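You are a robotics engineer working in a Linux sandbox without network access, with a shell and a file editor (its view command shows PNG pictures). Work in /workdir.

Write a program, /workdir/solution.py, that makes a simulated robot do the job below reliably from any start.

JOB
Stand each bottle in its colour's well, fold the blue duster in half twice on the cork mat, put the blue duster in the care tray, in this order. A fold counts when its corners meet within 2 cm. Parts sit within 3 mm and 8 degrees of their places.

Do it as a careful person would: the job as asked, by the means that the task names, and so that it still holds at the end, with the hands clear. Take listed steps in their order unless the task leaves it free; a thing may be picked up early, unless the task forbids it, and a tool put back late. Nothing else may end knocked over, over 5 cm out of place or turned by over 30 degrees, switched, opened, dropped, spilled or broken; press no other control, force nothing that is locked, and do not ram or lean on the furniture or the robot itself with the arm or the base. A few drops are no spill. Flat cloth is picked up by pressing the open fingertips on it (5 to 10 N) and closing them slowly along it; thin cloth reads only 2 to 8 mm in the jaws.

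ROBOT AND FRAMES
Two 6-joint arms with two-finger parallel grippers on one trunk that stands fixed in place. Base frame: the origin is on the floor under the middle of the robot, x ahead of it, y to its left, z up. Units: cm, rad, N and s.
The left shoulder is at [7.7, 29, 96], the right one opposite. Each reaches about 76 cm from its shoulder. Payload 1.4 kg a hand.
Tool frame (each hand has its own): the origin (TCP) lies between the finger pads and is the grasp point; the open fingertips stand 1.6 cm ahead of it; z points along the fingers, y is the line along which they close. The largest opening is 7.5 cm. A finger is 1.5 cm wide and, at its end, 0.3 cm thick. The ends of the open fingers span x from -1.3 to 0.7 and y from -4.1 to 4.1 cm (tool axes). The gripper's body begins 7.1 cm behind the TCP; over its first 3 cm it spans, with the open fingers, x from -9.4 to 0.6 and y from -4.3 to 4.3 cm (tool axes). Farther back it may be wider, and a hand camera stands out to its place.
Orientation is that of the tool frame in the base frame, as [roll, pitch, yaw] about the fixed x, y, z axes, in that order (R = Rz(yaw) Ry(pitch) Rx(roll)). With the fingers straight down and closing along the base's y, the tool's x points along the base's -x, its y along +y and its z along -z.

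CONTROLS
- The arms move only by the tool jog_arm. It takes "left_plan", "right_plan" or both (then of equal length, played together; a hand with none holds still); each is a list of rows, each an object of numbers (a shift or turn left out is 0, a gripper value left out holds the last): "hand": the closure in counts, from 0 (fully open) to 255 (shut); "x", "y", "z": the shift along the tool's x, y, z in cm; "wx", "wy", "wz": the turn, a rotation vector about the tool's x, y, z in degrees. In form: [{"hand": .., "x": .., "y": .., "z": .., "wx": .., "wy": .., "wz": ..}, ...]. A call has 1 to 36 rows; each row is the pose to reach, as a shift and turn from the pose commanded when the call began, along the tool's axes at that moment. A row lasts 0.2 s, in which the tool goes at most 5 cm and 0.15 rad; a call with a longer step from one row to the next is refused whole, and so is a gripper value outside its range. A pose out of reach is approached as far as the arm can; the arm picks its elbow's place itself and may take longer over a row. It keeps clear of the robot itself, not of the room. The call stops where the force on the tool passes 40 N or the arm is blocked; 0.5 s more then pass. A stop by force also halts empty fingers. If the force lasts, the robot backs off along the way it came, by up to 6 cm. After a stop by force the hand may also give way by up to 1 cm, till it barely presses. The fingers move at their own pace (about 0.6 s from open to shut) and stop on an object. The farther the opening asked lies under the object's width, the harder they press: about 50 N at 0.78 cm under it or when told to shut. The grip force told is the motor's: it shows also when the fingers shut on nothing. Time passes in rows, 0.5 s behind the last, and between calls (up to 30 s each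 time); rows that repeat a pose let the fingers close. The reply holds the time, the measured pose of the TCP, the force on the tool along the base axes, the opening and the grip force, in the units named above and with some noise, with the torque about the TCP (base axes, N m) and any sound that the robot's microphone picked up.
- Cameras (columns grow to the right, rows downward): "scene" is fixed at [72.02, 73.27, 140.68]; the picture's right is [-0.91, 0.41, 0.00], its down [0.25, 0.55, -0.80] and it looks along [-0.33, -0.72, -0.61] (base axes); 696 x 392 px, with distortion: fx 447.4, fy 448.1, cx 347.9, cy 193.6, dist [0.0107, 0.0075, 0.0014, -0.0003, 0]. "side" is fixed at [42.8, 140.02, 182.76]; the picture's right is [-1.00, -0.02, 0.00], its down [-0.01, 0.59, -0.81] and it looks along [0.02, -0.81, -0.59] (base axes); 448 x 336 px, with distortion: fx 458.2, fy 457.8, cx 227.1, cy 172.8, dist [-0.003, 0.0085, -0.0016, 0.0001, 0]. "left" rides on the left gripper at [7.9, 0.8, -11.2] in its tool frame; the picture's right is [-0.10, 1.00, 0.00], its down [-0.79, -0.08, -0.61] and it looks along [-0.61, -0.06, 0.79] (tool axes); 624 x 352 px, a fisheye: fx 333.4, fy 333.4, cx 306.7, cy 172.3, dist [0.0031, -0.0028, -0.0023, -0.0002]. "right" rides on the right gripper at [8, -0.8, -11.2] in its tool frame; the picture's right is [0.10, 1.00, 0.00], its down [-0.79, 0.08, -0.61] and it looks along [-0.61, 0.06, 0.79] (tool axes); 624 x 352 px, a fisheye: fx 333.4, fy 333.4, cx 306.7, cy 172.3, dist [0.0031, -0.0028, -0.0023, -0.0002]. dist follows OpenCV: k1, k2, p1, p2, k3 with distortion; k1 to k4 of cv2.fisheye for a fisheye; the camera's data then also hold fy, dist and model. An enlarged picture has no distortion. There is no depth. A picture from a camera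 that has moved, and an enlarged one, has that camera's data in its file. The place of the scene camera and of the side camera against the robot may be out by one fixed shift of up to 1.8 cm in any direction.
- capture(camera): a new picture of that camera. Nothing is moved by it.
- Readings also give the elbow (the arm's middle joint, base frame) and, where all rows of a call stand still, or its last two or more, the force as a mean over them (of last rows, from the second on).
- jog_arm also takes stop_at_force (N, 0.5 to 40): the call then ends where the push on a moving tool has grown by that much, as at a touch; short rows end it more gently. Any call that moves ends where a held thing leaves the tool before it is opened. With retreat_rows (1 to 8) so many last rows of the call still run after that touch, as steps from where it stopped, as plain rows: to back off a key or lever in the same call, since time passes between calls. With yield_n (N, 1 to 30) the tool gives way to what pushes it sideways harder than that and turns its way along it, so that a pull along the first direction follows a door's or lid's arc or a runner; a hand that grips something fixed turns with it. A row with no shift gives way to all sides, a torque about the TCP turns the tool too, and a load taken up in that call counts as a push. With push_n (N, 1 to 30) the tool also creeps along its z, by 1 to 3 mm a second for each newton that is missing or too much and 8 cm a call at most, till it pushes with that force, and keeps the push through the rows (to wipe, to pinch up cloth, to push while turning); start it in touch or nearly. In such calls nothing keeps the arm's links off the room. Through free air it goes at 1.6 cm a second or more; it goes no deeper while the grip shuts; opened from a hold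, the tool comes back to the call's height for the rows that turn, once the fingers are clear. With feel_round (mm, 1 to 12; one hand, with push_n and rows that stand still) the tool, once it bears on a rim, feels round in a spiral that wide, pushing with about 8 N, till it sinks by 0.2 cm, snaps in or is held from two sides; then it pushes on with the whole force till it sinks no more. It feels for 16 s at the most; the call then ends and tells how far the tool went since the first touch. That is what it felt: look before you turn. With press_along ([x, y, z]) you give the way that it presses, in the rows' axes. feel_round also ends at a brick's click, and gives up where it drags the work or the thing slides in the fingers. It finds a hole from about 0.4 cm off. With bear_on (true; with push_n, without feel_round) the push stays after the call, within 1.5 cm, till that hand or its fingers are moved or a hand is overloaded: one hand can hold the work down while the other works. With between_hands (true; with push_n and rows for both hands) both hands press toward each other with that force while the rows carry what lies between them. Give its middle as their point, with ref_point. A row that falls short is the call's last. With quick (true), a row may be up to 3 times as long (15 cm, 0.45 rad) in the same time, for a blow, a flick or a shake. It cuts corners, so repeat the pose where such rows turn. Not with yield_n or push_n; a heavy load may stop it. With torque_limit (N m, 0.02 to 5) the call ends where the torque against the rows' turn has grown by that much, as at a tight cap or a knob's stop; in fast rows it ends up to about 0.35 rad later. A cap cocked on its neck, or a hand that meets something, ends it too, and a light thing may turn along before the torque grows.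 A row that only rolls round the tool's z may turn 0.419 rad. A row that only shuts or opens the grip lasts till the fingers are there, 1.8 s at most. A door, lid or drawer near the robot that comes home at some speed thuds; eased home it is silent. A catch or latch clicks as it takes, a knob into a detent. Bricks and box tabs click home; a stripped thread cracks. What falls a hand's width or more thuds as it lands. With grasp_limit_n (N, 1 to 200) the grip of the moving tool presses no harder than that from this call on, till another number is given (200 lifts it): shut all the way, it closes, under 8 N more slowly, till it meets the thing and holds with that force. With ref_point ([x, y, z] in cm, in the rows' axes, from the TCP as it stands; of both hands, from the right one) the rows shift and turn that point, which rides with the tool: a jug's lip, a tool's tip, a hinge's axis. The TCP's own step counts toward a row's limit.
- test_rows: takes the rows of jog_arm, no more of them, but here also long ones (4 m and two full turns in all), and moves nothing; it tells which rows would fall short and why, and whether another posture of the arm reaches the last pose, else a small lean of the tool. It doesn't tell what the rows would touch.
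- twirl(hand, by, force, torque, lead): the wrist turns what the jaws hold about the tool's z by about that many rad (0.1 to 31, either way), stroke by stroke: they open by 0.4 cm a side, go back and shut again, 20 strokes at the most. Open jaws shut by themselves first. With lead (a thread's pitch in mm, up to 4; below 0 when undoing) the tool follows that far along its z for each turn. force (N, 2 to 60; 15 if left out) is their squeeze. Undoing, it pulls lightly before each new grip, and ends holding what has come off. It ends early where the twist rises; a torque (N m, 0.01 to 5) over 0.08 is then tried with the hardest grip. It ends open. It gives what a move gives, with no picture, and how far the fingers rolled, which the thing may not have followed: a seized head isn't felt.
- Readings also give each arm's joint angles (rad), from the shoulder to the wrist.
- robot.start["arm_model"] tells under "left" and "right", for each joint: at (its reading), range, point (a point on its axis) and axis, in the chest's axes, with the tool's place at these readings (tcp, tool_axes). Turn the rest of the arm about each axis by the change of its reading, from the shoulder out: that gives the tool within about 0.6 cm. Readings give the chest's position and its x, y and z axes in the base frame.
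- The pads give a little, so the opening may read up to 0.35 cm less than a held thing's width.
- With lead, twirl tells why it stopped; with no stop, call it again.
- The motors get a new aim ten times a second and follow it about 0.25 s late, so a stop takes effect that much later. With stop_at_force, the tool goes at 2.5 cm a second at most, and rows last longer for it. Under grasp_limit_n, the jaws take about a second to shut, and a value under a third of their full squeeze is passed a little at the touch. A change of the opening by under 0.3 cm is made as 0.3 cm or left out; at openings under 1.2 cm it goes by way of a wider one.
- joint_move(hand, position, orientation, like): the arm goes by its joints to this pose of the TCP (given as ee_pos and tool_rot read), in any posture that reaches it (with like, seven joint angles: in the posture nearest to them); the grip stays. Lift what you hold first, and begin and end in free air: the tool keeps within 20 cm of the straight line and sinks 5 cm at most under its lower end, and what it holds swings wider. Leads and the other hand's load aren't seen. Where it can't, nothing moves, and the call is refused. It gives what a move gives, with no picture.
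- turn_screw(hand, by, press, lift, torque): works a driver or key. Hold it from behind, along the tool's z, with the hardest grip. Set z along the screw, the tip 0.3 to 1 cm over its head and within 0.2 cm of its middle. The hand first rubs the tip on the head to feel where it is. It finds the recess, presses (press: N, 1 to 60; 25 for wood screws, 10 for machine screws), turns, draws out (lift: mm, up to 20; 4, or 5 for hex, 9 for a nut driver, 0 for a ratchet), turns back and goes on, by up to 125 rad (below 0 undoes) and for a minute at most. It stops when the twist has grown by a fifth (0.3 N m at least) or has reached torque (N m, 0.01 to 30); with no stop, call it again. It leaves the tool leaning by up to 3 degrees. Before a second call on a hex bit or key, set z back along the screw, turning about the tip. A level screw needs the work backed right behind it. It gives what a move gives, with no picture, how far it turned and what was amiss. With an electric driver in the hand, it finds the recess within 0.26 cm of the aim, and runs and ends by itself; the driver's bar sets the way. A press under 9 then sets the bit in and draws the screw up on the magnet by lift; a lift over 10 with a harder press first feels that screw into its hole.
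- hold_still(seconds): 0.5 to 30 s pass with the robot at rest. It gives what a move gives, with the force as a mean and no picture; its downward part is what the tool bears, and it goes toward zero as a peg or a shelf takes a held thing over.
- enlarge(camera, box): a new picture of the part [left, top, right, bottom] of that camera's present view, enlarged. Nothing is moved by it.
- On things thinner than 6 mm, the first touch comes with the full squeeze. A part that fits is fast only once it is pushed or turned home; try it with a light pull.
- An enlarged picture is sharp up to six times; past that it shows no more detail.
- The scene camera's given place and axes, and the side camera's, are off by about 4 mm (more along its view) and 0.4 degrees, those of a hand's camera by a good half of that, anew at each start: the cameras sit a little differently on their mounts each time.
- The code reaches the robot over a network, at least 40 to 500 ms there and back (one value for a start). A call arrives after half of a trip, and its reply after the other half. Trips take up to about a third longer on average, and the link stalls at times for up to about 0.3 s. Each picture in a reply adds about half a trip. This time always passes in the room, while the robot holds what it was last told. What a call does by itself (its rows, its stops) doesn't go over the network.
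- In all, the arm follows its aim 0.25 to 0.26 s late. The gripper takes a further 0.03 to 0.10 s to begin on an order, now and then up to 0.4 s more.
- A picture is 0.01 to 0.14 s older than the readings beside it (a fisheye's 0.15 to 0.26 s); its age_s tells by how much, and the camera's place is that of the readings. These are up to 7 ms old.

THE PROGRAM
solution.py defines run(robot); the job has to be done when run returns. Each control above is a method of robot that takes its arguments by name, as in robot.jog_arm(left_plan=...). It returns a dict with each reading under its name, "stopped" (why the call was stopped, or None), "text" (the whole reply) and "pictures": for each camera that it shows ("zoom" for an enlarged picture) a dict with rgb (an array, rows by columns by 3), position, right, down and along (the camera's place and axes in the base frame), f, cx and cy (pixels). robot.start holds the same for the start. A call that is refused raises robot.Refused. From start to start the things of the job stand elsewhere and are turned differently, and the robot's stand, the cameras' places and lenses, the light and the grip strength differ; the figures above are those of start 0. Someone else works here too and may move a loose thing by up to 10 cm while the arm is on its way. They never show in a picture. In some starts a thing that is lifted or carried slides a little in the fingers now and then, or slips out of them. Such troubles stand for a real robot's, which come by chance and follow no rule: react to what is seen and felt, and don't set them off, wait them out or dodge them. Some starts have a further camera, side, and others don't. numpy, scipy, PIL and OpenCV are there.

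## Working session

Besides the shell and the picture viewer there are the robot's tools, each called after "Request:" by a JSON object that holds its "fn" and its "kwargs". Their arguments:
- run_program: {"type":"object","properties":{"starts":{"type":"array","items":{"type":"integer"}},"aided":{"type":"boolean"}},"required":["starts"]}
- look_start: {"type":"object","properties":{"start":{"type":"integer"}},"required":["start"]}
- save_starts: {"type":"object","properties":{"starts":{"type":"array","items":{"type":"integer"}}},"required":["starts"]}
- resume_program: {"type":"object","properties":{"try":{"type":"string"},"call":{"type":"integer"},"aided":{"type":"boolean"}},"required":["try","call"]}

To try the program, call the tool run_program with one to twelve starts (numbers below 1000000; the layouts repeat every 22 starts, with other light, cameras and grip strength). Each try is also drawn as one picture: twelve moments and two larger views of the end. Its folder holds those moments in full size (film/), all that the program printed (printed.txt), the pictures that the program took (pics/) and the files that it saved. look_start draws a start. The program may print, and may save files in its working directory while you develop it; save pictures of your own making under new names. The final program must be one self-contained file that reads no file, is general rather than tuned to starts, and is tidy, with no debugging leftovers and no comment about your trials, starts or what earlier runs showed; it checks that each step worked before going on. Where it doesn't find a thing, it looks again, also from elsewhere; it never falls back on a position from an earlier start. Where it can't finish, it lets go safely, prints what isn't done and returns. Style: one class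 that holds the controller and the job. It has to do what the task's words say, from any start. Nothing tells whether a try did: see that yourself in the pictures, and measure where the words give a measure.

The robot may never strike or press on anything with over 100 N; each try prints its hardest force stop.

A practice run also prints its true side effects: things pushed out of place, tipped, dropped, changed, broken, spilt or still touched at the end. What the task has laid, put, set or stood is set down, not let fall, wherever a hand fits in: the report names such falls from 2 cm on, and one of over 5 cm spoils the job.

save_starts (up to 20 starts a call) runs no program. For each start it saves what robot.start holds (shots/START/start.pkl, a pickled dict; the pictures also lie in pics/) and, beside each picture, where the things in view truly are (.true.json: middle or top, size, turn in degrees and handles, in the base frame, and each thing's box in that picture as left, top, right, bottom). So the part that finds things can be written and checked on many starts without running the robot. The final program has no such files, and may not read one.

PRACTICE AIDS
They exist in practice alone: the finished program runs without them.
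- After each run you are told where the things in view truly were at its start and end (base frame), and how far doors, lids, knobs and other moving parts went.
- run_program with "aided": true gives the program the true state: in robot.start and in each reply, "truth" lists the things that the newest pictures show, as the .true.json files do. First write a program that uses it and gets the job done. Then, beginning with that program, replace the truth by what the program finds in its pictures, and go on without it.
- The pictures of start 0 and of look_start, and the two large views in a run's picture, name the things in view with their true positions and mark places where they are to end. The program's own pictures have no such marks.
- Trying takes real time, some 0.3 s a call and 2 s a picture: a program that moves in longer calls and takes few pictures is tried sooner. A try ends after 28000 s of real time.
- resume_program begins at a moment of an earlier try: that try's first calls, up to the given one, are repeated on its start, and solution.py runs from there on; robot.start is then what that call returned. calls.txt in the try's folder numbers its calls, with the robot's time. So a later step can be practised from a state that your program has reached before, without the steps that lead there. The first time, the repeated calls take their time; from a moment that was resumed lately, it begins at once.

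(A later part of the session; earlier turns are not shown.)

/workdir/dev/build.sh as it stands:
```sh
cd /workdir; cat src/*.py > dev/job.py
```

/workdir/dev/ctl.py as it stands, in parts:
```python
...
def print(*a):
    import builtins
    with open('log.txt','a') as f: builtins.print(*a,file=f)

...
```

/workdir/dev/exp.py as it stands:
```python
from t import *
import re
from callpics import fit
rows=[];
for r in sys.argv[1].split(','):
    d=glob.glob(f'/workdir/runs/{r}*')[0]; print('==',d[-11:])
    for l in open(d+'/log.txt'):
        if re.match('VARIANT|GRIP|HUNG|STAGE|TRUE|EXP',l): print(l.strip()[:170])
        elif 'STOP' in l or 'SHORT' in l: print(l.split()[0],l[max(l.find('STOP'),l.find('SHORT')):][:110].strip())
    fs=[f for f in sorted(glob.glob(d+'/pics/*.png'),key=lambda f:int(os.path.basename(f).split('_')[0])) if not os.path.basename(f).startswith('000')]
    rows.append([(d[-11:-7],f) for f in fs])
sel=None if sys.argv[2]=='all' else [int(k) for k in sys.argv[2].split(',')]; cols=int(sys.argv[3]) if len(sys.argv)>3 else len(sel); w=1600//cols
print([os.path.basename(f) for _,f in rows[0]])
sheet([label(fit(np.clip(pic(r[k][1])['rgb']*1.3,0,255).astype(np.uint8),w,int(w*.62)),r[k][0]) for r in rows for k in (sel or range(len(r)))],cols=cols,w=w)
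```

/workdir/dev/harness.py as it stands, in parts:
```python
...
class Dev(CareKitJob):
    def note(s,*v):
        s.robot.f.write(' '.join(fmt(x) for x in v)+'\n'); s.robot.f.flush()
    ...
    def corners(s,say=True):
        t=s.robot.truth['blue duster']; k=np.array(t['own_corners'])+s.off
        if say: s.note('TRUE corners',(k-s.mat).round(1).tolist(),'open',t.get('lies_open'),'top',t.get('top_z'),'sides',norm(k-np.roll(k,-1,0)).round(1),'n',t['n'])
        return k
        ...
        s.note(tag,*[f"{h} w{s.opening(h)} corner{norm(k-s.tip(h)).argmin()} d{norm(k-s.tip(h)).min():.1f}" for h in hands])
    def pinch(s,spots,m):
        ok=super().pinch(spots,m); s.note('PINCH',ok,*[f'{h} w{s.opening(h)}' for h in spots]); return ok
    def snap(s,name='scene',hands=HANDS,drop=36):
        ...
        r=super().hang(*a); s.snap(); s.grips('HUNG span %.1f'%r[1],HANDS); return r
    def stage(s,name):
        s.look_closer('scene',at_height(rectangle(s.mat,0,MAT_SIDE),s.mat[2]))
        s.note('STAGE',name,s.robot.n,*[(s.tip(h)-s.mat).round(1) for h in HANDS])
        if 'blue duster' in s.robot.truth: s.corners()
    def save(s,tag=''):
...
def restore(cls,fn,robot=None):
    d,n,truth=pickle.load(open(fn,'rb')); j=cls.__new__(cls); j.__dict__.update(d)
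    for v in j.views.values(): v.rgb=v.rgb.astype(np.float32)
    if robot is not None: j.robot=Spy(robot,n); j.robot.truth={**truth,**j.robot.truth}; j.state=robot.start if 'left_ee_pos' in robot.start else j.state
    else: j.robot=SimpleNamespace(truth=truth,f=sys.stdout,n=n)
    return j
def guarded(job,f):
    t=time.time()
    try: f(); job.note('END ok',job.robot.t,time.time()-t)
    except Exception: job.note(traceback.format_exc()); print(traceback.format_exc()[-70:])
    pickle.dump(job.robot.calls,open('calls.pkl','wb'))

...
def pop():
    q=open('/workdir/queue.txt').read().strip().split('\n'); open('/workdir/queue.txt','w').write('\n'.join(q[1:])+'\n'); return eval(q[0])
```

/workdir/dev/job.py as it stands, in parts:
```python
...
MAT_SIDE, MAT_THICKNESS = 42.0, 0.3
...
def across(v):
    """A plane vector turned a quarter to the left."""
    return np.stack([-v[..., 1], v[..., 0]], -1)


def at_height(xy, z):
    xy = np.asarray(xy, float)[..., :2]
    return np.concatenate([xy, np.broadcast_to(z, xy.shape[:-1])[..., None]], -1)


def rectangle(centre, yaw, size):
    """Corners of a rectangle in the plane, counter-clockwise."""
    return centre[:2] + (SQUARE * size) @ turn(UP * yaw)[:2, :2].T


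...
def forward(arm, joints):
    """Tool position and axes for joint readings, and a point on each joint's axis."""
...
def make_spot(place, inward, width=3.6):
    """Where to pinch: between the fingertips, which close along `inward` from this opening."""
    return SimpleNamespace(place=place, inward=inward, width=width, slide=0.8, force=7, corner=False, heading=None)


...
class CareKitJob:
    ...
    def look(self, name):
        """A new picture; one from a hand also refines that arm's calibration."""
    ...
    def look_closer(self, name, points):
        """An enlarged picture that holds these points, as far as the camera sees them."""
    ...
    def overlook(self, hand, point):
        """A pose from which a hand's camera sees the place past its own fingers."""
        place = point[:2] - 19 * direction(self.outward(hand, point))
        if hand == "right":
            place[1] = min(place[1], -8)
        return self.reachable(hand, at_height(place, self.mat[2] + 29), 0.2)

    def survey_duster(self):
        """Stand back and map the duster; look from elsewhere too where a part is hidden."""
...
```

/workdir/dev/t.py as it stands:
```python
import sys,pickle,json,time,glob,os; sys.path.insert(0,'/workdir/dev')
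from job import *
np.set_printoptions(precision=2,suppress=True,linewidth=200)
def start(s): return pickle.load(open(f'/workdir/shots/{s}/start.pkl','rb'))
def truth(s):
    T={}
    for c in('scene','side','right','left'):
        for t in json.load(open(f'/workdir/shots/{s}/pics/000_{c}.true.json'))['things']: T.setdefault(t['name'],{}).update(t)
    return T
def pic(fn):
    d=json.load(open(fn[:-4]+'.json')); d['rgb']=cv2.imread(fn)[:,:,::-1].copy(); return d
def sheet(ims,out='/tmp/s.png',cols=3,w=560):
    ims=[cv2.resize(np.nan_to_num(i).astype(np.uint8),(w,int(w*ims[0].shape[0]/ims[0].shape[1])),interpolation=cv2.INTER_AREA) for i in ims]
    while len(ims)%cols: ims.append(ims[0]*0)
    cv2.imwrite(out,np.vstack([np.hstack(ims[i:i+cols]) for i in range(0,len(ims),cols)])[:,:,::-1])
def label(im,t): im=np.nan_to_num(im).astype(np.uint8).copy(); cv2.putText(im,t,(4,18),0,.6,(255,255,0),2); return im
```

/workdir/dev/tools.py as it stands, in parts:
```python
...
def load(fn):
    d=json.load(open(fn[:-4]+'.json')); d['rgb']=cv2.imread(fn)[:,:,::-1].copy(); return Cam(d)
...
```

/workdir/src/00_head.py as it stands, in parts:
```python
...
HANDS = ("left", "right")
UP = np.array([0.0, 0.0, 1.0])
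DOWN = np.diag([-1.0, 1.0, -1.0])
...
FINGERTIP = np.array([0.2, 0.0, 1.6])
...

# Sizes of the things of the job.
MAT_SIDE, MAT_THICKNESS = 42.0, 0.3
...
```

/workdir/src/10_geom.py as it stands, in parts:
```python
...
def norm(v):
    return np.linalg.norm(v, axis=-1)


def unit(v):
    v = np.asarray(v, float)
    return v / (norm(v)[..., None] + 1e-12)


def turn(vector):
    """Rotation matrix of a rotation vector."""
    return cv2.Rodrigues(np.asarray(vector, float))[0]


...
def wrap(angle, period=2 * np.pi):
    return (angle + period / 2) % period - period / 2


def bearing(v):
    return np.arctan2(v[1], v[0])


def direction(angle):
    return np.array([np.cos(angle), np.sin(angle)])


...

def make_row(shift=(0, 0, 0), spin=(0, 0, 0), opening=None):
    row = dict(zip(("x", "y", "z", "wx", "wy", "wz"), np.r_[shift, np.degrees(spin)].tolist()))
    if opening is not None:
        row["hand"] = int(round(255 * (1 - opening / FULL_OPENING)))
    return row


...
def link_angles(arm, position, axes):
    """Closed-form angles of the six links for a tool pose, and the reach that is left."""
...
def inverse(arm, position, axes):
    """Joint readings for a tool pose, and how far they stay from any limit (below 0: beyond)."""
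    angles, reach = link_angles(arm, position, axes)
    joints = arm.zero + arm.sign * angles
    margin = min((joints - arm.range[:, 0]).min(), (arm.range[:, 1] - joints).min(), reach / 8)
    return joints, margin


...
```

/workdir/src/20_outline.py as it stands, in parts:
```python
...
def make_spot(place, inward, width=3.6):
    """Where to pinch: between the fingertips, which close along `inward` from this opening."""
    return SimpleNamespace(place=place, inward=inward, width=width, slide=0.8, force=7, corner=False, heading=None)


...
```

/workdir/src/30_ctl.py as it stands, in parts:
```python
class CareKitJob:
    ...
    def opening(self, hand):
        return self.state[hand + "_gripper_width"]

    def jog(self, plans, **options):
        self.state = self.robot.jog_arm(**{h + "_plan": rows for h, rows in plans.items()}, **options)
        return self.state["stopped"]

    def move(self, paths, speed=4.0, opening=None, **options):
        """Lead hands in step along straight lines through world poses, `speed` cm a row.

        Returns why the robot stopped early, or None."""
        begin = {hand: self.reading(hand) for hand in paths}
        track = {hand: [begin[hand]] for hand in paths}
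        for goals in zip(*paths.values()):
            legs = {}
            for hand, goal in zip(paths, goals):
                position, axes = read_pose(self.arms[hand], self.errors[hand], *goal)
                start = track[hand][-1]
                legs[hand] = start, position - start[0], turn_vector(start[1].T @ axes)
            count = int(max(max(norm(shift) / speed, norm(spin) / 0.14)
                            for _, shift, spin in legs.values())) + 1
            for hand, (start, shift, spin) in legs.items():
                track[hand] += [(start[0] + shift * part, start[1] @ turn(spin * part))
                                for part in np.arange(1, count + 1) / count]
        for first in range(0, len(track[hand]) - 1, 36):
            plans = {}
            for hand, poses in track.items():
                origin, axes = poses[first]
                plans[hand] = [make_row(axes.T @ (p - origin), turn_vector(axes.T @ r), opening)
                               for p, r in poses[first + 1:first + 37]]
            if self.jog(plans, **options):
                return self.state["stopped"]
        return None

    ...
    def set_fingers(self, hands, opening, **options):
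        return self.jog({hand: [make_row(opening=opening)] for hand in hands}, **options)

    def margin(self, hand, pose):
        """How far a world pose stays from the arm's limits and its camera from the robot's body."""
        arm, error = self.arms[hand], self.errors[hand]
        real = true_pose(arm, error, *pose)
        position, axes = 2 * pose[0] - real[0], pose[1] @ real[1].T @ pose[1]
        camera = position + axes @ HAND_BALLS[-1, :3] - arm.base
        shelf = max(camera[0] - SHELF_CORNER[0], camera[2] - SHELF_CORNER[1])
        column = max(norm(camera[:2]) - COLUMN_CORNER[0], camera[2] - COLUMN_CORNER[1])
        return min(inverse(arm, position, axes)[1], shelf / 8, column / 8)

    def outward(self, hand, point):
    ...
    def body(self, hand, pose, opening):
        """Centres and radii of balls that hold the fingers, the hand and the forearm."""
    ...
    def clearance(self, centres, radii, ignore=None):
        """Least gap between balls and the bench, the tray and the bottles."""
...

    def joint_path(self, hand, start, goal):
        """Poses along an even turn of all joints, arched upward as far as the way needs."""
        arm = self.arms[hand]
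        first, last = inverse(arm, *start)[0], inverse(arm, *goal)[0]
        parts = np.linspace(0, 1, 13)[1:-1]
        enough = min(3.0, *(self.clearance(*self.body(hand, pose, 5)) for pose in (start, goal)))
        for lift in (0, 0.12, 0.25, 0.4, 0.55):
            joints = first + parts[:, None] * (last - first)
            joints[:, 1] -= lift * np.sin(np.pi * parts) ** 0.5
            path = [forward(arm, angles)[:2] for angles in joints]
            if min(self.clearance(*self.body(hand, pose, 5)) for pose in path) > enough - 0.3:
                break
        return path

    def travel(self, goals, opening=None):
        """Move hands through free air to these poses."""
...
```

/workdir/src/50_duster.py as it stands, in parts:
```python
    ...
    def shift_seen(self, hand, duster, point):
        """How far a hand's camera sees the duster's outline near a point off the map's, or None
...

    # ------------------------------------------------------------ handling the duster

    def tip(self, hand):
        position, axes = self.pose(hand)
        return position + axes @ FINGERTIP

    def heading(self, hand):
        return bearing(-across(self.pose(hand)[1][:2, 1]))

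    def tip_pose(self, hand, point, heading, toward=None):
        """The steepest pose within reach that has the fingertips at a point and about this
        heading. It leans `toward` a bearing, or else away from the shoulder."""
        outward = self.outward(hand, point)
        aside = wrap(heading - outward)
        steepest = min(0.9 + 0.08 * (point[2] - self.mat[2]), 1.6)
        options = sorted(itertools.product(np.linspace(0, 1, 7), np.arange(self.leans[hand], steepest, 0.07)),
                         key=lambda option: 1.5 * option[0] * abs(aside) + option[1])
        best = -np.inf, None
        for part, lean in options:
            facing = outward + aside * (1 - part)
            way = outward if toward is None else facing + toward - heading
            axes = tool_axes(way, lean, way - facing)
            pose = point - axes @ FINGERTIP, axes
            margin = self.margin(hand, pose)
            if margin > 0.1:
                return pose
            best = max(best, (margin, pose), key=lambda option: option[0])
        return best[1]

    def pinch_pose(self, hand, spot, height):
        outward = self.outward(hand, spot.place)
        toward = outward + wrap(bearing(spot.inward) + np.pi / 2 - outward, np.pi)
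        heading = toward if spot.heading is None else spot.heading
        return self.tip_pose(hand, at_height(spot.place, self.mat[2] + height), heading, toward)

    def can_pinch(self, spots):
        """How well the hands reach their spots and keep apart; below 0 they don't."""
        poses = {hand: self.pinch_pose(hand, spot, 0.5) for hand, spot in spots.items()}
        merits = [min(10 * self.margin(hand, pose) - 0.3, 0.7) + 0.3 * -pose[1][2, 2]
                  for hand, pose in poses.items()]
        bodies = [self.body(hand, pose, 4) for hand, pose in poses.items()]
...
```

```bash
cd /workdir; grep -h "out of reach" runs/035_start4/calls.txt | head -2; python - <<'EOF'
import pickle
C=pickle.load(open('/workdir/runs/035_start4/calls.pkl','rb'))
for n,k,r in C:
    if 'out of reach' in r.get('text',''): print(r['text'][:900]); print(r.keys()); break
EOF
python - <<'EOF'
import re
p='/workdir/src/10_geom.py'; s=open(p).read()
s=s.replace('''def make_row(''','''def stance_axes(stance):
    """Tool axes of a stance: the lean of the fingers along x and y, and the way the hand faces."""
    return turn([stance[1], -stance[0], 0]) @ turn(UP * stance[2]) @ DOWN


def stance_of(axes):
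    lean = unit(axes[:2, 2]) * np.arccos(np.clip(-axes[2, 2], -1, 1))
    return np.r_[lean, bearing(turn([-lean[1], lean[0], 0]) @ -axes[:, 0])]


def upright(facing, lean=0.0):
    """The stance with both fingertips level that faces this way and leans that way too."""
    return np.r_[lean * direction(facing), facing]


def gaps_between(first, second):
    """For each ball of one body, its least gap to the balls of another."""
    return (norm(first[0][:, None] - second[0]) - second[1]).min(1) - first[1]


def make_row(''')
s=s.replace('''    """Joint readings for a tool pose, and how far they stay from any limit (below 0: beyond)."""
    angles, reach = link_angles(arm, position, axes)
    joints = arm.zero + arm.sign * angles
    margin = min((joints - arm.range[:, 0]).min(), (arm.range[:, 1] - joints).min(), reach / 8)
    return joints, margin
''','''    """Joint readings for a tool pose, and how far they stay from each limit (below 0: beyond)."""
    angles, reach = link_angles(arm, position, axes)
    joints = arm.zero + arm.sign * angles
    return joints, np.append(np.minimum(joints - arm.range[:, 0], arm.range[:, 1] - joints), reach / 8)
''')
open(p,'w').write(s)
p='/workdir/src/30_ctl.py'; s=open(p).read()
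s=s.replace('''        return self.state["stopped"]

    def move(''','''        return self.state["stopped"] or ("out of reach" if "out of reach" in self.state["text"] else None)

    def move(''')
s=s.replace('''            if self.jog(plans, **options):
                return self.state["stopped"]
''','''            if stopped := self.jog(plans, **options):
                return stopped
''')
s=s.replace('''    def margin(self, hand, pose):
        """How far a world pose stays from the arm's limits and its camera from the robot's body."""''','''    def margins(self, hand, pose):
        """How far a world pose stays from the arm's limits and its camera from the robot's body."""''')
s=s.replace('''        return min(inverse(arm, position, axes)[1], shelf / 8, column / 8)
''','''        return np.append(inverse(arm, position, axes)[1], [shelf / 8, column / 8])

    def margin(self, hand, pose):
        return self.margins(hand, pose).min()
''')
s=s.replace('''    def joint_path(''','''    def stances_for(self, tips, wishes, start=None, level=False, opening=2.0):
        """Stances near to those wished that put hands' fingertips at points, within reach and
        clear of each other and the room, and what they lack of that (0 if nothing).

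        A hand without a point stays where it is. With `level`, both fingertips are equally high."""
        still = [self.body(h, self.pose(h), self.opening(h)) for h in HANDS if h not in tips]

        def misfit(x):
            soft, hard, bodies = [], [], list(still)
            for (hand, tip), stance in zip(tips.items(), x.reshape(-1, 3)):
                pose = self.tip_pose(tip, stance)
                bodies.append(self.body(hand, pose, opening))
                soft += [*(stance - wishes[hand]), 20 * level * pose[1][2, 1]]
                hard += [*(25 * (0.1 - self.margins(hand, pose))),
                         1.2 - self.clearance(bodies[-1][0][10:], bodies[-1][1][10:])]
            hard += [*(HANDS_APART - gaps_between(*bodies))]
            return np.concatenate([soft, np.maximum(hard, 0)])

        start = start or {hand: wishes[hand] + np.r_[0.3 * direction(self.outward(hand, tip)), 0]
                          for hand, tip in tips.items()}
        fit = least_squares(misfit, np.concatenate([start[hand] for hand in tips]),
                            x_scale=0.3, diff_step=1e-3, ftol=3e-3, xtol=3e-3, max_nfev=25)
        return dict(zip(tips, fit.x.reshape(-1, 3))), fit.fun[4 * len(tips):].max()

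    @staticmethod
    def tip_pose(tip, stance):
        axes = stance_axes(stance)
        return tip - axes @ FINGERTIP, axes

    def tip(self, hand):
        position, axes = self.pose(hand)
        return position + axes @ FINGERTIP

    def stance(self, hand):
        position, axes = self.pose(hand)
        stance, outward = stance_of(axes), self.outward(hand, position)
        return np.r_[stance[:2], outward + wrap(stance[2] - outward)]

    def lead(self, ways, wishes=None, speed=3.5, **options):
        """Lead fingertips in step along straight lines through points, while the hands turn
        evenly into the stances wished."""
        first = {hand: self.stance(hand) for hand in ways}
        wishes = wishes or {hand: upright(stance[2]) for hand, stance in first.items()}
        points = np.array([[self.tip(hand), *way] for hand, way in ways.items()])
        turns = max(norm(wishes[hand] - first[hand]) for hand in ways)
        lengths = norm(np.diff(points, axis=1)).max(0) + 0.01
        counts = (lengths * max(1 / 7, turns / lengths.sum() / 0.5)).astype(int) + 1
        steps = np.concatenate([np.linspace(points[:, k], points[:, k + 1], count + 1)[1:]
                                for k, count in enumerate(counts)])
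        stances, paths = first, {hand: [] for hand in ways}
        for k, step in enumerate(steps):
            left = 1 - (k + 1) / len(steps)
            tips = dict(zip(ways, step))
            stances = self.stances_for(tips, {h: wishes[h] + left * (first[h] - wishes[h]) for h in ways},
                                       stances)[0]
            for hand in ways:
                paths[hand].append(self.tip_pose(tips[hand], stances[hand]))
        return self.move(paths, speed=speed, **options)

    def joint_path(''')
open(p,'w').write(s)
p='/workdir/src/00_head.py'; s=open(p).read()
s=s.replace('''# Sizes of the things''','''HANDS_APART = 2.5
WRIST_GIVE = 0.001  # rad for each N cm on the wrist's pitch joint

# Sizes of the things''')
open(p,'w').write(s)
EOF
cp src/50_duster.py /tmp/50_old.py; cp src/60_fold.py /tmp/60_old.py
```

```text
t: 359.9
left_ee_pos: [53.06, 30.21, 83.61]
left_tool_rot: [-3.117, 0.361, -2.96]
left_contact_force: [-1.3, 8.4, -8.0]
left_ft_torque: [-0.7, -1.03, -0.99]
left_gripper_width: 5.52
left_grasp_force: 0.1
left_joint angles: [-0.007, 0.698, 0.0, 1.463, 0.623, 1.607, 0.162]
left_elbow: [25.01, 30.1, 116.21]
left hand out of reach, approached as far as the arm can: row 1 (row 1: the arm would meet the other arm; short by 3.0 cm and 0.035 rad)
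right_ee_pos: [42.64, 28.56, 83.22]
right_tool_rot: [2.964, 0.916, -2.335]
right_contact_force: [1.5, -7.3, 7.5]
right_ft_torque: [0.97, 0.38, 0.16]
right_gripper_width: 0.29
right_grasp_force: 49.7
right_joint angles: [0.998, 1.288, 0.0, 0.613, 0.312, 1.548, 0.117]
right_elbow: [20.8, -7.0, 103.4]
left joints allow a turn about the tool's z of: [2.443, -1.745]
chest position: [0.01, 0.02, 96.0]
chest axes: [[1.0, 0.0, 0.0], [0.0, 1.0, 0.0], [0.0, 0.0, 
dict_keys(['stopped', 'text', 't', 'left_ee_pos', 'left_tool_rot', 'left_contact_force', 'left_ft_torque', 'left_gripper_width', 'left_grasp_force', 'left_joint angles', 'left_elbow', 'left hand out of reach, approached as far as the arm can', 'right_ee_pos', 'right_tool_rot', 'right_contact_force', 'right_ft_torque', 'right_gripper_width', 'right_grasp_force', 'right_joint angles', 'right_elbow', "left joints allow a turn about the tool's z of", 'chest position', 'chest axes', 'truth'])
```

```bash
cd /workdir; python - <<'EOF'
import pickle
C=pickle.load(open('/workdir/runs/035_start4/calls.pkl','rb'))
std={'stopped', 'text', 't','truth','chest position', 'chest axes'}
for n,k,r in C:
    if 'push_n' in k: print([l for l in r['text'].split('\n') if not l.startswith(('left_','right_','chest','t:','truth'))][:5])
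C=pickle.load(open('/workdir/runs/020_start4/calls.pkl','rb'))
for n,k,r in C:
    if r.get('stopped'): print(r['stopped'])
EOF
grep -n "#19[7-9]\|#20[0-3]" runs/035_start4/log.txt | cut -c1-220
```

```text
["right joints allow a turn about the tool's z of: [0.698, -0.524]"]
["left joints allow a turn about the tool's z of: [2.443, -1.745]"]
stopped in row 2 (right hand): the force on the tool changed by as much as was asked; the commanded pose now lies on the row's line, as far along as the tool got
33:  #197 enlarge scene
36:  #198 t357.2 jog_arm n=1  l [52.08, 29.09, 77.76] F[-2.4, 5.2, -1.2] w5.52
37:  #199 t358.9 jog_arm n=4  l [53.06, 30.22, 83.62] F[-0.3, 6.1, -7.5] w5.52
38:  #200 t359.9 jog_arm n=8  l [53.06, 30.21, 83.61] F[-1.3, 8.4, -8.0] w5.52 SHORT left (row 1: the arm would meet the other arm; short by 3.0 cm and 0.035 rad)
39:  #201 t361.8 jog_arm n=1  r [38.5, 28.1, 78.31] F[-0.6, 0.6, 0.1] w6.0
40:  #202 t363.1 jog_arm n=2  r [37.83, 26.78, 81.68] F[1.7, 3.3, -2.7] w6.0
41:  #203 t367.4 jog_arm n=17  l [34.16, 23.77, 103.83] F[0.1, 0.4, -0.8] w7.49 | r [29.31, -26.94, 95.78] F[1.9, 0.4, 0.1] w7.49
```

```bash
cd /workdir; sed -i 's/x_scale=0.3, diff_step=1e-3, ftol/x_scale=0.3, ftol/' src/30_ctl.py
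python - <<'EOF'
p='/workdir/src/50_duster.py'; s=open(p).read()
head=s[:s.index('    # ------------------------------------------------------------ handling the duster')]
s=head+'''    # ------------------------------------------------------------ handling the duster

    def on_mat(self, place, height=0.0):
        return at_height(place, self.mat[2] + height)

    def pinch_stances(self, spots):
        """The stances in which hands pinch at their spots, and what these lack."""
        wishes = {}
        for hand, spot in spots.items():
            outward = self.outward(hand, spot.place)
            facing = outward + wrap(bearing(spot.inward) + np.pi / 2 - outward, np.pi)
            wishes[hand] = upright(facing if spot.facing is None else spot.facing)
        return self.stances_for({hand: self.on_mat(spot.place, 0.5) for hand, spot in spots.items()},
                                wishes, level=True, opening=4)

    def reach_over(self, spots, stances, height=7.0):
        tips = {hand: self.on_mat(spot.place, height) for hand, spot in spots.items()}
        stances = self.stances_for(tips, stances, stances)[0]
        return self.travel({hand: self.tip_pose(tips[hand], stances[hand]) for hand in spots},
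                           max(spot.width for spot in spots.values()))

    def press(self, hand, spot):
        """Bear on the duster and shut the fingers, with the outer one doing the sliding.

        The wrist is turned against the give that the push causes in it."""
        (position, axes), tip, arm = self.pose(hand), self.tip(hand), self.arms[hand]
        wrist = forward(arm, inverse(arm, position, axes)[0])[2][3]
        hinge = at_height(across(direction(self.outward(hand, wrist))), 0)
        spin = -WRIST_GIVE * spot.force * (np.cross(tip - wrist, UP) @ hinge) * hinge
        swing, down = np.cross(spin, position - wrist), (self.mat[2] - 0.8 - tip[2]) * UP
        closing = unit(axes[:2, 1])
        slide = at_height(closing * np.sign(closing @ spot.inward), 0) * spot.slide / 2
        rows = [make_row((down * sunk + swing * braced) @ axes, spin * braced @ axes, spot.width)
                for sunk, braced in ((0.4, 0), (0.7, 0.1), (1, 0.5), (1, 1), (1, 1))]
        for opening in np.linspace(spot.width, 0, int(spot.width / 0.55) + 1)[1:]:
            rows.append(make_row((down + swing + slide * (spot.width - opening)) @ axes,
                                 spin @ axes, opening))
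        self.jog({hand: rows}, push_n=spot.force, press_along=(-UP @ axes).tolist(), grasp_limit_n=200)
        self.set_fingers([hand], 0)
        return swing, spin

    def ease_up(self, braces, height):
        """Take back the push and the wrists' turn of a pinch, and lift by about this height."""
        plans = {}
        for hand, (swing, spin) in braces.items():
            axes = self.pose(hand)[1]
            plans[hand] = [make_row(part * ((height + 2) * UP - swing) @ axes, -part * spin @ axes)
                           for part in (0.33, 0.67, 1)]
        self.jog(plans)

    def pinch(self, spots, duster, lift=2.5):
        """Pinch the duster at a spot for each hand and lift it a little. Tells whether all hold it."""
        stances = self.pinch_stances(spots)[0]
        self.reach_over(spots, stances)
        for hand, spot in spots.items():
            shift = self.shift_seen(hand, duster, spot.place)
            if shift is None:
                return False
            spot.place = spot.place + shift
        for height in (2.0, 0.9):
            self.move({hand: [self.tip_pose(self.on_mat(spot.place, height), stances[hand])]
                       for hand, spot in spots.items()}, speed=2.5)
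        braces = {}
        for hand, spot in spots.items():
            self.note("tip off", hand, self.tip(hand) - self.on_mat(spot.place), self.stance(hand))
            braces[hand] = self.press(hand, spot)
            self.note("pressed", hand, self.tip(hand) - self.on_mat(spot.place + spot.inward * spot.width / 2))
        self.ease_up(braces, lift)
        self.note("lifted", *[self.opening(hand) for hand in spots], *[self.tip(h) - self.on_mat(p.place + p.inward * p.width / 2) for h, p in spots.items()])
        return all(self.holds_duster(hand) for hand in spots)

    def holds_duster(self, hand):
        return 0.06 < self.opening(hand) < 2.5
'''
open(p,'w').write(s)
p='/workdir/src/20_outline.py'; s=open(p).read()
s=s.replace("heading=None","facing=None")
open(p,'w').write(s)
EOF
echo > src/60_fold.py; sh dev/build.sh
cat > /tmp/c.py <<'EOF'
import sys; sys.path.insert(0,'/workdir/dev')
from harness import *
j=restore(Dev,'/workdir/runs/018_start4/ck153.pkl')
for mx,my in ((58,22.5),(53,17.5),(48,12.5),(58,7.5),(43,22.5)):
  x0=max(mx-20,30); y0=my-20; print('mat',mx,my); st=None
  for t in np.linspace(0,1,7):
        y=y0+14.6+12.3*np.cos(t*np.pi); z=j.mat[2]+1+10*np.sin(t*np.pi); f=np.radians(45-90*t); t0=time.time()
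        st,lack=j.stances_for({'left':np.array([x0+13.3,y,z]),'right':np.array([x0+2.3,y,z])},{'left':upright(-.4),'right':upright(f)},st)
        print(np.degrees(st['left']).round(),np.degrees(st['right']).round(),'%.2f %.2fs'%(lack,time.time()-t0))
EOF
python /tmp/c.py
```

```text
mat 58 22.5
[19. 34. 59.] [46. 26. 10.] 0.09 0.06s
[ 9. 31. 28.] [42. 26. 23.] 0.05 0.10s
[15. 21. 24.] [47. 15. 27.] 0.08 0.05s
[17. 13. 27.] [50.  5. 23.] 0.06 0.06s
[18. 11. 25.] [51. -2. 20.] 0.07 0.04s
[18. 12. 24.] [49. -5. 17.] 0.07 0.05s
[16. 13. 23.] [46. -6. 15.] 0.05 0.03s
mat 53 17.5
[-13.   2.   1.] [38. 14. 23.] 0.03 0.11s
[-10.  -8. -20.] [24. 24. 29.] 0.02 0.09s
[-11. -15. -31.] [15. 19. 14.] 0.05 0.05s
[ -8. -12. -30.] [10. 15.  5.] 0.04 0.06s
[ -0.  -3. -33.] [ 18.   6. -25.] 0.01 0.04s
[ -2. -12. -25.] [ 13.   4. -31.] 0.03 0.09s
[ -1. -10. -23.] [  5.   6. -49.] 0.01 0.05s
mat 48 12.5
[15. 34.  2.] [30.  8. 63.] 0.00 0.13s
[ 3. 13. -7.] [38.  2. 50.] 0.13 0.09s
[5. 8. 5.] [43. -1. 41.] 0.06 0.04s
[5. 8. 6.] [43. -2. 41.] 0.07 0.04s
[4. 1. 8.] [ 44. -11.  34.] 0.08 0.07s
[ -9. -16.  16.] [ 38. -17.  29.] 0.05 0.07s
[ -8. -13.  20.] [ 35. -23.  20.] 0.09 0.05s
mat 58 7.5
[ -0. -21. -36.] [18. 13. 32.] 0.02 0.13s
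[ -4. -20. -31.] [12. 18. 24.] 0.02 0.06s
[  1. -20. -30.] [15. 12. 10.] 0.01 0.03s
[  6. -21. -24.] [20.  9.  3.] 0.02 0.06s
[ 15. -18. -25.] [28.  8. -5.] 0.04 0.06s
[ 13. -25. -18.] [ 18.   5. -33.] 0.01 0.13s
[ 16. -23. -19.] [  9.   6. -47.] 0.03 0.08s
mat 43 22.5
[-9. 31.  9.] [29. 29. 43.] 0.02 0.10s
[-7. 29.  8.] [31. 26. 44.] 0.05 0.03s
[-8. 10.  2.] [47. 11. 35.] 0.02 0.04s
[-11.  -2. -13.] [36. 14. 15.] 0.00 0.13s
[-12.  -6. -19.] [33. 12.  7.] 0.05 0.06s
[-11.  -7. -23.] [ 22.  10. -11.] 0.01 0.12s
[ -6.  -5. -25.] [  4.   5. -48.] 0.01 0.03s
```

```bash
cd /workdir; python - <<'EOF'
p='/workdir/src/30_ctl.py'; s=open(p).read()
a=s.index('        start = start or {hand: wishes'); b=s.index('        return dict(zip(tips, fit.x')
s=s[:a]+'''        guesses = [[start[hand]] if start else
                   [wishes[hand] + np.r_[lean * direction(self.outward(hand, tip)), 0] for lean in (0, 0.7)]
                   for hand, tip in tips.items()]
        fit = min((least_squares(misfit, np.concatenate(guess), x_scale=0.3, ftol=1e-3, xtol=1e-3, max_nfev=30)
                   for guess in itertools.product(*guesses)), key=lambda fit: fit.cost)
'''+s[b:]
open(p,'w').write(s)
EOF
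sh dev/build.sh; sed -i "s/'left':upright(-.4),'right':upright(f)},st)/'left':upright(-.6),'right':upright(f)},st,level=t==0)/" /tmp/c.py; python /tmp/c.py
```

```text
mat 58 22.5
[ -0.  -0. -34.] [31. 39. 51.] 0.01 0.41s
[  0.  -0. -34.] [26. 37. 38.] 0.00 0.06s
[  3.  -5. -34.] [20. 32. 28.] 0.01 0.08s
[ -0. -10. -32.] [15. 21.  7.] 0.01 0.14s
[  3. -10. -30.] [ 20.   5. -15.] 0.02 0.11s
[  3. -12. -30.] [ 17.   3. -36.] 0.02 0.11s
[  3. -12. -32.] [  9.   5. -52.] 0.02 0.12s
mat 53 17.5
[  0.  -0. -42.] [22. 24. 48.] 0.04 0.51s
[ -1.  -6. -38.] [25. 20. 41.] 0.03 0.09s
[ -3. -13. -34.] [19. 17. 14.] 0.01 0.15s
[ -6. -10. -33.] [12. 11. -4.] 0.02 0.15s
[ -4.  -9. -34.] [ 15.   3. -17.] 0.02 0.09s
[ -1.  -9. -31.] [ 16.   0. -33.] 0.02 0.10s
[ -0.  -9. -32.] [  9.   3. -51.] 0.02 0.09s
mat 48 12.5
[ -0.   0. -50.] [19. 19. 46.] 0.04 0.41s
[ -5. -11. -41.] [21. 13. 36.] 0.03 0.07s
[ -7. -12. -39.] [13. 13. 12.] 0.01 0.15s
[ -9.  -9. -36.] [10. 10. -4.] 0.01 0.10s
[ -4.  -9. -34.] [ 15.   3. -17.] 0.02 0.13s
[ -2. -12. -22.] [ 16.   4. -32.] 0.02 0.04s
[ -0. -10. -30.] [ 11.   3. -47.] 0.00 0.08s
mat 58 7.5
[  6.  -6. -44.] [22. 24. 47.] 0.02 0.39s
[ -2. -17. -33.] [15. 19. 24.] 0.02 0.08s
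[  2. -17. -31.] [16. 13.  9.] 0.02 0.13s
[  7. -19. -32.] [23.  5.  1.] 0.02 0.08s
[  9. -26. -29.] [ 19.   9. -22.] 0.03 0.15s
[ 12. -27. -30.] [ 16.   8. -36.] 0.02 0.03s
[ 15. -24. -32.] [  8.   7. -49.] 0.02 0.11s
mat 43 22.5
[ -0.   0. -34.] [25. 32. 51.] 0.01 0.42s
[ -0.  -0. -34.] [24. 30. 50.] 0.01 0.03s
[ -3.  -9. -37.] [17. 22. 25.] 0.00 0.13s
[ -6.  -9. -36.] [11. 14.  3.] 0.01 0.14s
[ -8.  -5. -34.] [ 11.   9. -13.] 0.01 0.11s
[ -8.  -2. -32.] [ 11.   4. -30.] 0.02 0.07s
[ -7.  -1. -32.] [  9.   2. -42.] 0.01 0.10s
```

```bash
cd /workdir; python - <<'EOF'
p='/workdir/dev/harness.py'; s=open(p).read()
s=s.replace('''    def pinch(s,spots,m):
        ok=super().pinch(spots,m)''','''    def pinch(s,spots,m,*a,**k):
        ok=super().pinch(spots,m,*a,**k)''')
s=s.replace('''    def stage(s,name):
        s.look_closer('scene',at_height(rectangle(s.mat,0,MAT_SIDE),s.mat[2]))''','''    def stage(s,name,cam='scene',at=None,size=MAT_SIDE):
        s.look_closer(cam,at_height(rectangle(s.mat if at is None else at,0,size),s.mat[2]))''')
open(p,'w').write(s)
EOF
cat > solution.py <<'EOF'
import sys; sys.path.insert(0,'/workdir/dev')
from harness import *
def run(robot):
    v=pop(); j=restore(Dev,'/workdir/runs/'+v['ck'],robot); j.robot.n=v['n']; j.note('VARIANT',v)
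    j.shift_seen=lambda *a:np.zeros(2); j.holds_duster=lambda h:True
    k=j.corners(False); order=np.argsort(-k[:,1]); L,R=k[order[:2],:2].mean(0),k[order[2:],:2].mean(0); far=order[2:]
    n=unit(R-L); e=across(n); a=v['a']; be=bearing(e); W=12.5; z0=j.mat[2]; N=at_height(n,0)
    def f():
        u=unit(e+n); u2=direction(be+np.radians(-35-90))
        spots={'right':make_spot(L+a*(e+n)-u*2.5,u,5),'left':make_spot(L+W*e+2.8*n-u2*2.5,u2,5)}
        for sp in spots.values(): sp.slide=1
        j.pinch(spots,None,lift=3); j.stage('lifted'); j.look('right')
        pr=j.on_mat(L+a*(e+n)); pl=j.on_mat(L+W*e+2.8*n); D=norm(R-L)-2*a
        way=((.08,6),(.27,9.5),(.5,10.5),(.72,8.5),(.88,4.5))
        j.lead({'left':[pl+s*D*N+z*UP for s,z in way],'right':[pr+s*D*N+z*UP for s,z in way]},{'left':upright(be-.5),'right':upright(be-np.pi/4)},speed=2.5)
        j.stage('hover'); C=j.corners(False)[far,:2].mean(0)
        j.lead({'left':[j.on_mat(C+W*e-2.3*n,2)],'right':[j.on_mat(C+a*(e-n),2.6)]},{'left':upright(be-.3),'right':upright(be-np.pi/4)},speed=1.5)
        j.stage('low'); j.set_fingers(['left'],6); j.lead({'left':[j.tip('left')+[2,0,6],j.tip('left')+[3,8,12]]}); j.travel({'left':j.overlook('left',j.mat)})
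        j.stage('left gone'); j.C,j.e,j.n=C,e,n; j.save()
        for z in (2.4,1.8): j.lead({'right':[j.on_mat(C+a*(e-n),z)]},{'right':upright(be-np.pi/4,v['lean'])},speed=1.5)
        j.stage('placed','side',C,14); j.look('right')
        j.set_fingers(['right'],7.5); j.stage('opened','side',C,14); j.look('right')
        j.lead({'right':[j.tip('right')+7*UP]})
        j.survey_duster(); k=j.corners(False); j.note('EXP',norm(k[:,None]-k).max()); j.save()
    guarded(j,f)
EOF
cat > queue.txt <<'EOF'
dict(ck='018_start4/ck153.pkl',n=175,a=2.3,lean=.5)
EOF
```

```text
(no output)
```

Request:
{"fn": "resume_program", "kwargs": {"try": "020_start4", "call": 175, "aided": true}}

```text
start 4: the program ran to its end; ended at 369 s after 30 calls; force stops 0; side effects: none; picture: runs/036_start4/film.png
truly, at the start (base frame, cm): polish bottle middle [37.4, -1.9, 79.4], turned 148.0 degrees; fret oil bottle middle [57.1, -3.9, 79.4], turned -33.0 degrees; cleaner bottle middle [44.4, -4.2, 79.4], turned -89.0 degrees; blue duster middle [61.3, 23.6, 76.3], its own corners [[66.2, 26.1, 74.7], [57.7, 30.4, 74.4], [67.0, 19.7, 77.0], [62.8, 12.9, 74.4]], 22% lying open; cork mat top [58.0, 22.5, 74.3], turned -90.0 degrees; care tray top [49.0, -20.0, 74.6], turned -90.0 degrees; care tray middle [52.0, -20.0, 75.5], turned -90.0 degrees; red plug middle [47.0, 54.2, 74.6], turned 90.0 degrees; yellow plug middle [42.2, 55.2, 74.6], turned 90.0 degrees
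truly, at the end (base frame, cm): polish bottle middle [63.6, -12.6, 80.0], turned 122.0 degrees; fret oil bottle middle [63.6, -20.0, 80.0], turned -14.0 degrees; cleaner bottle middle [63.6, -27.4, 80.0], turned -120.0 degrees; blue duster middle [48.4, 9.6, 74.9], its own corners [[42.2, 1.6, 74.7], [42.0, 3.0, 74.7], [46.8, 3.3, 74.7], [51.3, 18.7, 74.4]], 25% lying open; cork mat top [58.0, 22.5, 74.3], turned -90.0 degrees; care tray top [49.0, -20.0, 74.6], turned -90.0 degrees; care tray middle [52.0, -20.0, 75.5], turned -90.0 degrees; red plug middle [47.0, 54.2, 74.6], turned 90.0 degrees; yellow plug middle [42.2, 55.2, 74.6], turned 90.0 degrees
```

```bash
cd /workdir/dev; python exp.py 036 all 4; grep -h "tip off\|pressed\|lifted\|CHECK\|Error" ../runs/036*/log.txt
```

```text
== /036_start4
VARIANT {ck: 018_start4/ck153.pkl, n: 175, a: 2.30, lean: 0.50}
STAGE lifted 184 [-6.7  5.6  2.6] [-16.7   5.3   1.6]
TRUE corners ((-15.80, -20.90, 0.40), (-16.00, -19.60, 0.40), (-16.90, 5.30, 1.30), (-18.80, 5.40, 1.30)) open 0.47 top 78.00 sides [ 1.3 24.9  1.9 26.5] n 184
STAGE hover 187 [ -3.6 -15.3   4.9] [-13.5 -16.3   5. ]
TRUE corners ((-15.80, -20.90, 0.40), (-16.00, -19.50, 0.40), (-13.30, -16.50, 4.50), (-6.70, -3.60, 0.10)) open 0.25 top 80.70 sides [ 1.4  5.8 15.1 19.5] n 187
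STAGE low 189 [ -4.1 -16.4   2. ] [-14.2 -17.6   2.4]
TRUE corners ((-15.80, -20.90, 0.40), (-16.00, -19.50, 0.40), (-14.20, -17.70, 1.90), (-6.50, -4.00, 0.10)) open 0.25 top 78.00 sides [ 1.4  3.  15.8 19.3] n 189
STAGE left gone 193 [-18.7   3.   27.5] [-14.2 -17.6   2.4]
TRUE corners ((-15.80, -20.90, 0.40), (-16.00, -19.50, 0.40), (-14.20, -17.70, 1.90), (-6.60, -3.90, 0.10)) open 0.25 top 78.00 sides [ 1.4  3.  15.9 19.3] n 193
STAGE placed 196 [-18.8   3.   27.5] [-13.8 -17.5   2. ]
TRUE corners ((-15.80, -20.90, 0.40), (-16.00, -19.50, 0.40), (-13.50, -17.80, 1.50), (-6.60, -3.90, 0.10)) open 0.25 top 77.30 sides [ 1.4  3.2 15.6 19.3] n 196
STAGE opened 199 [-18.8   3.   27.5] [-13.8 -17.8   1.8]
TRUE corners ((-15.80, -20.90, 0.40), (-16.00, -19.50, 0.40), (-11.60, -17.00, 1.70), (-6.70, -3.80, 0.10)) open 0.25 top 77.90 sides [ 1.4  5.2 14.2 19.4] n 199
TRUE corners ((-15.80, -20.90, 0.40), (-16.00, -19.50, 0.40), (-11.20, -19.20, 0.40), (-6.70, -3.80, 0.10)) open 0.25 top 77.30 sides [ 1.4  4.8 16.  19.4] n 205
EXP 19.37
['223_zoom.png', '224_right.png', '226_zoom.png', '228_zoom.png', '233_zoom.png', '236_zoom.png', '237_right.png', '239_zoom.png', '240_right.png', '243_zoom.png', '244_zoom.png', '245_left.png']
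tip off right [0.07 0.1  1.1 ] [0.42 0.62 0.97]
pressed right [-0.26  1.39  0.48]
tip off left [0.15 0.11 0.91] [ 0.01 -0.   -0.48]
pressed left [ 0.8   0.93 -0.12]
lifted 0.19 0.19 [0.12 0.83 1.6 ] [-0.11  0.29  2.59]
STAGE lifted 184 [-6.7  5.6  2.6] [-16.7   5.3   1.6]
CHECKPOINT 193 
CHECKPOINT 205 
```

View /tmp/s.png

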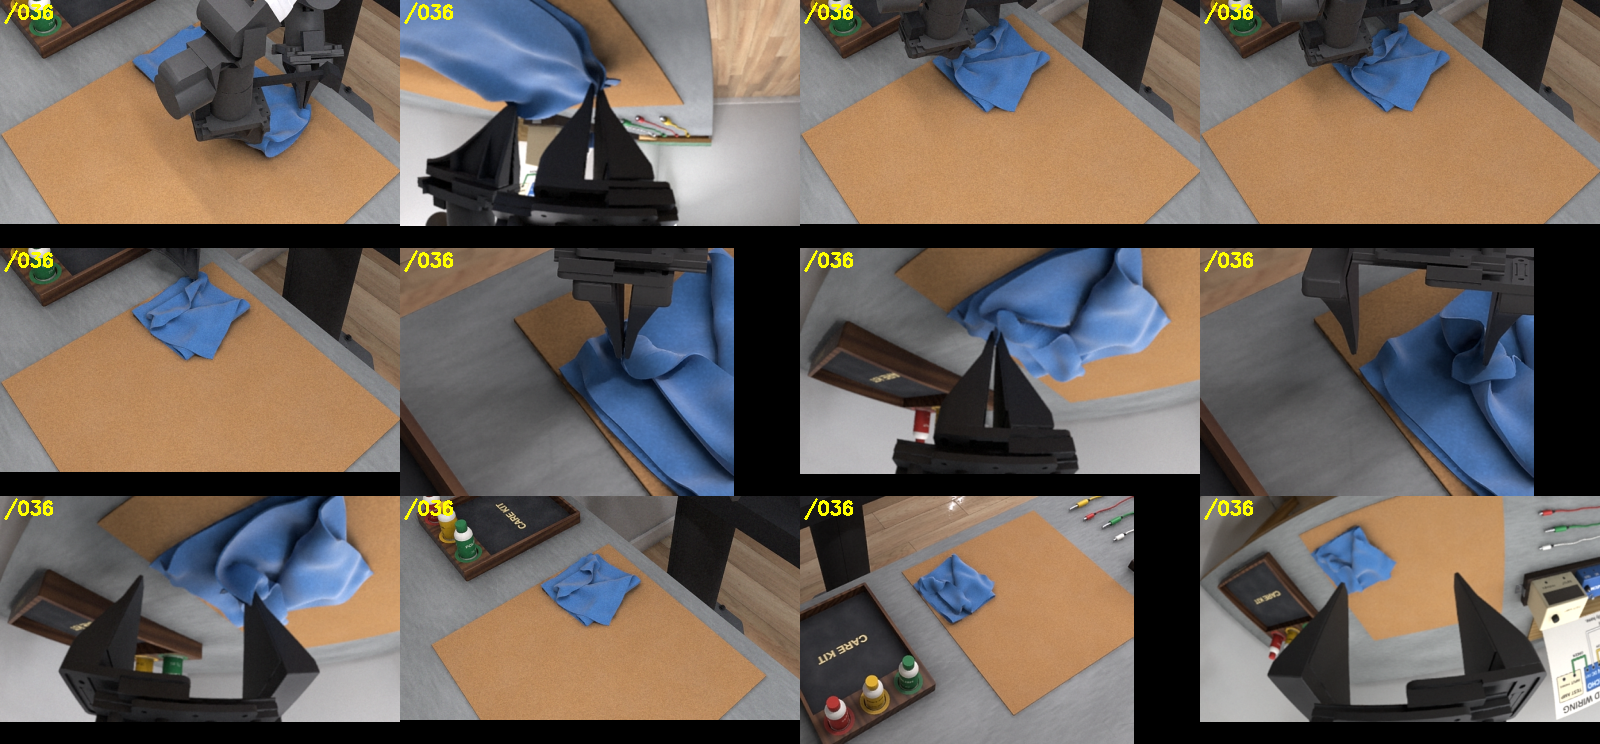

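```bash
cd /workdir; cat > /tmp/c.py <<'EOF'
import sys; sys.path.insert(0,'/workdir/dev')
from harness import *
j=restore(Dev,'/workdir/runs/018_start4/ck153.pkl')
for mx,my in ((58,22.5),(53,17.5),(48,12.5),(58,7.5),(43,22.5)):
  x0=max(mx-20,30); y0=my-20; print('mat',mx,my); st=None
  for y,z in ((2.3,.5),(0,15),(-9,31),(5,24),(17,15),(27,5),(15,10),(3,2)):
        t0=time.time(); z+=j.mat[2]
        st,lack=j.stances_for({'left':np.array([x0+13.3,y0+y,z]),'right':np.array([x0+2.3,y0+y,z])},{'left':upright(-.3),'right':upright(-.78)},st,level=st is None)
        print(y,np.degrees(st['left']).round(),np.degrees(st['right']).round(),'%.2f %.2fs'%(lack,time.time()-t0))
EOF
python /tmp/c.py
```

```text
mat 58 22.5
2.3 [  7.  -4. -32.] [ -9.  28. -73.] 0.11 0.40s
0 [ 12. -16. -18.] [  2.  10. -57.] 0.00 0.14s
-9 [ 29. -34.   7.] [ 17.   7. -28.] 0.02 0.06s
5 [ 16. -21.  -8.] [ 11.  10. -43.] 0.01 0.09s
17 [  5.  -1. -18.] [ 11.  20. -50.] 0.01 0.15s
27 [  0.   0. -17.] [ 21.  30. -51.] 0.01 0.03s
15 [  1.  -4. -20.] [  9.  14. -48.] 0.01 0.06s
3 [  3. -12. -19.] [  4.   8. -49.] 0.03 0.05s
mat 53 17.5
2.3 [  4.  -3. -35.] [ -2.   8. -69.] 0.21 0.47s
0 [  3. -23. -35.] [ -3.  -2. -65.] 0.00 0.04s
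-9 [-14. -71.  13.] [ 10.   7. -61.] 0.02 0.04s
5 [  9. -21. -12.] [  4.   5. -48.] 0.01 0.15s
17 [ -3.  -8. -21.] [  2.   8. -48.] 0.01 0.13s
27 [ -1.  -1. -18.] [ 11.  17. -48.] 0.00 0.06s
15 [ -6.  -7. -22.] [  2.   7. -47.] 0.01 0.04s
3 [ -2. -10. -21.] [  3.   7. -48.] 0.00 0.03s
mat 48 12.5
2.3 [  5.  -5. -38.] [ -0.   4. -71.] 0.26 0.55s
0 [  9. -16. -23.] [  4.  -2. -62.] 0.01 0.09s
-9 [ 29. -31.  20.] [  5.  19. -39.] 0.01 0.07s
5 [ 11. -17.  -7.] [  1.  12. -46.] 0.01 0.07s
17 [ -5.  -7. -21.] [  2.   7. -48.] 0.01 0.14s
27 [ -5.  -7. -22.] [  2.   8. -47.] 0.01 0.02s
15 [ -6.  -7. -22.] [  2.   7. -47.] 0.01 0.02s
3 [ -2. -11. -21.] [  3.   7. -48.] 0.01 0.03s
mat 58 7.5
2.3 [ 20. -19. -43.] [ 38. -16. -23.] 0.06 0.52s
0 [ 20. -31.  -9.] [ 26.   1. -46.] 0.00 0.04s
-9 [ 45. -46. -11.] [ 14.   4. -46.] 0.02 0.04s
5 [ 24. -31. -11.] [  9.   5. -46.] 0.02 0.05s
17 [  9. -18. -15.] [  6.   6. -48.] 0.02 0.07s
27 [ -2.  -8. -21.] [  4.   9. -48.] 0.01 0.04s
15 [  7. -17.  -6.] [ -4.  10. -47.] 0.05 0.14s
3 [ 16. -22. -13.] [  4.   7. -51.] 0.01 0.07s
mat 43 22.5
2.3 [ -7.   3. -20.] [ -8.  13. -58.] 0.03 0.36s
0 [ -2. -10. -21.] [  3.   7. -48.] 0.01 0.14s
-9 [ 18. -30.   1.] [  5.  15. -34.] 0.01 0.09s
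5 [  4. -16. -13.] [  3.  10. -44.] 0.01 0.11s
17 [ -3.  -4. -20.] [  6.  12. -48.] 0.01 0.06s
27 [  0.   0. -17.] [ 13.  23. -49.] 0.01 0.03s
15 [ -5.  -7. -21.] [  2.   8. -47.] 0.01 0.07s
3 [ -6.  -7. -22.] [  2.   7. -47.] 0.01 0.02s
```

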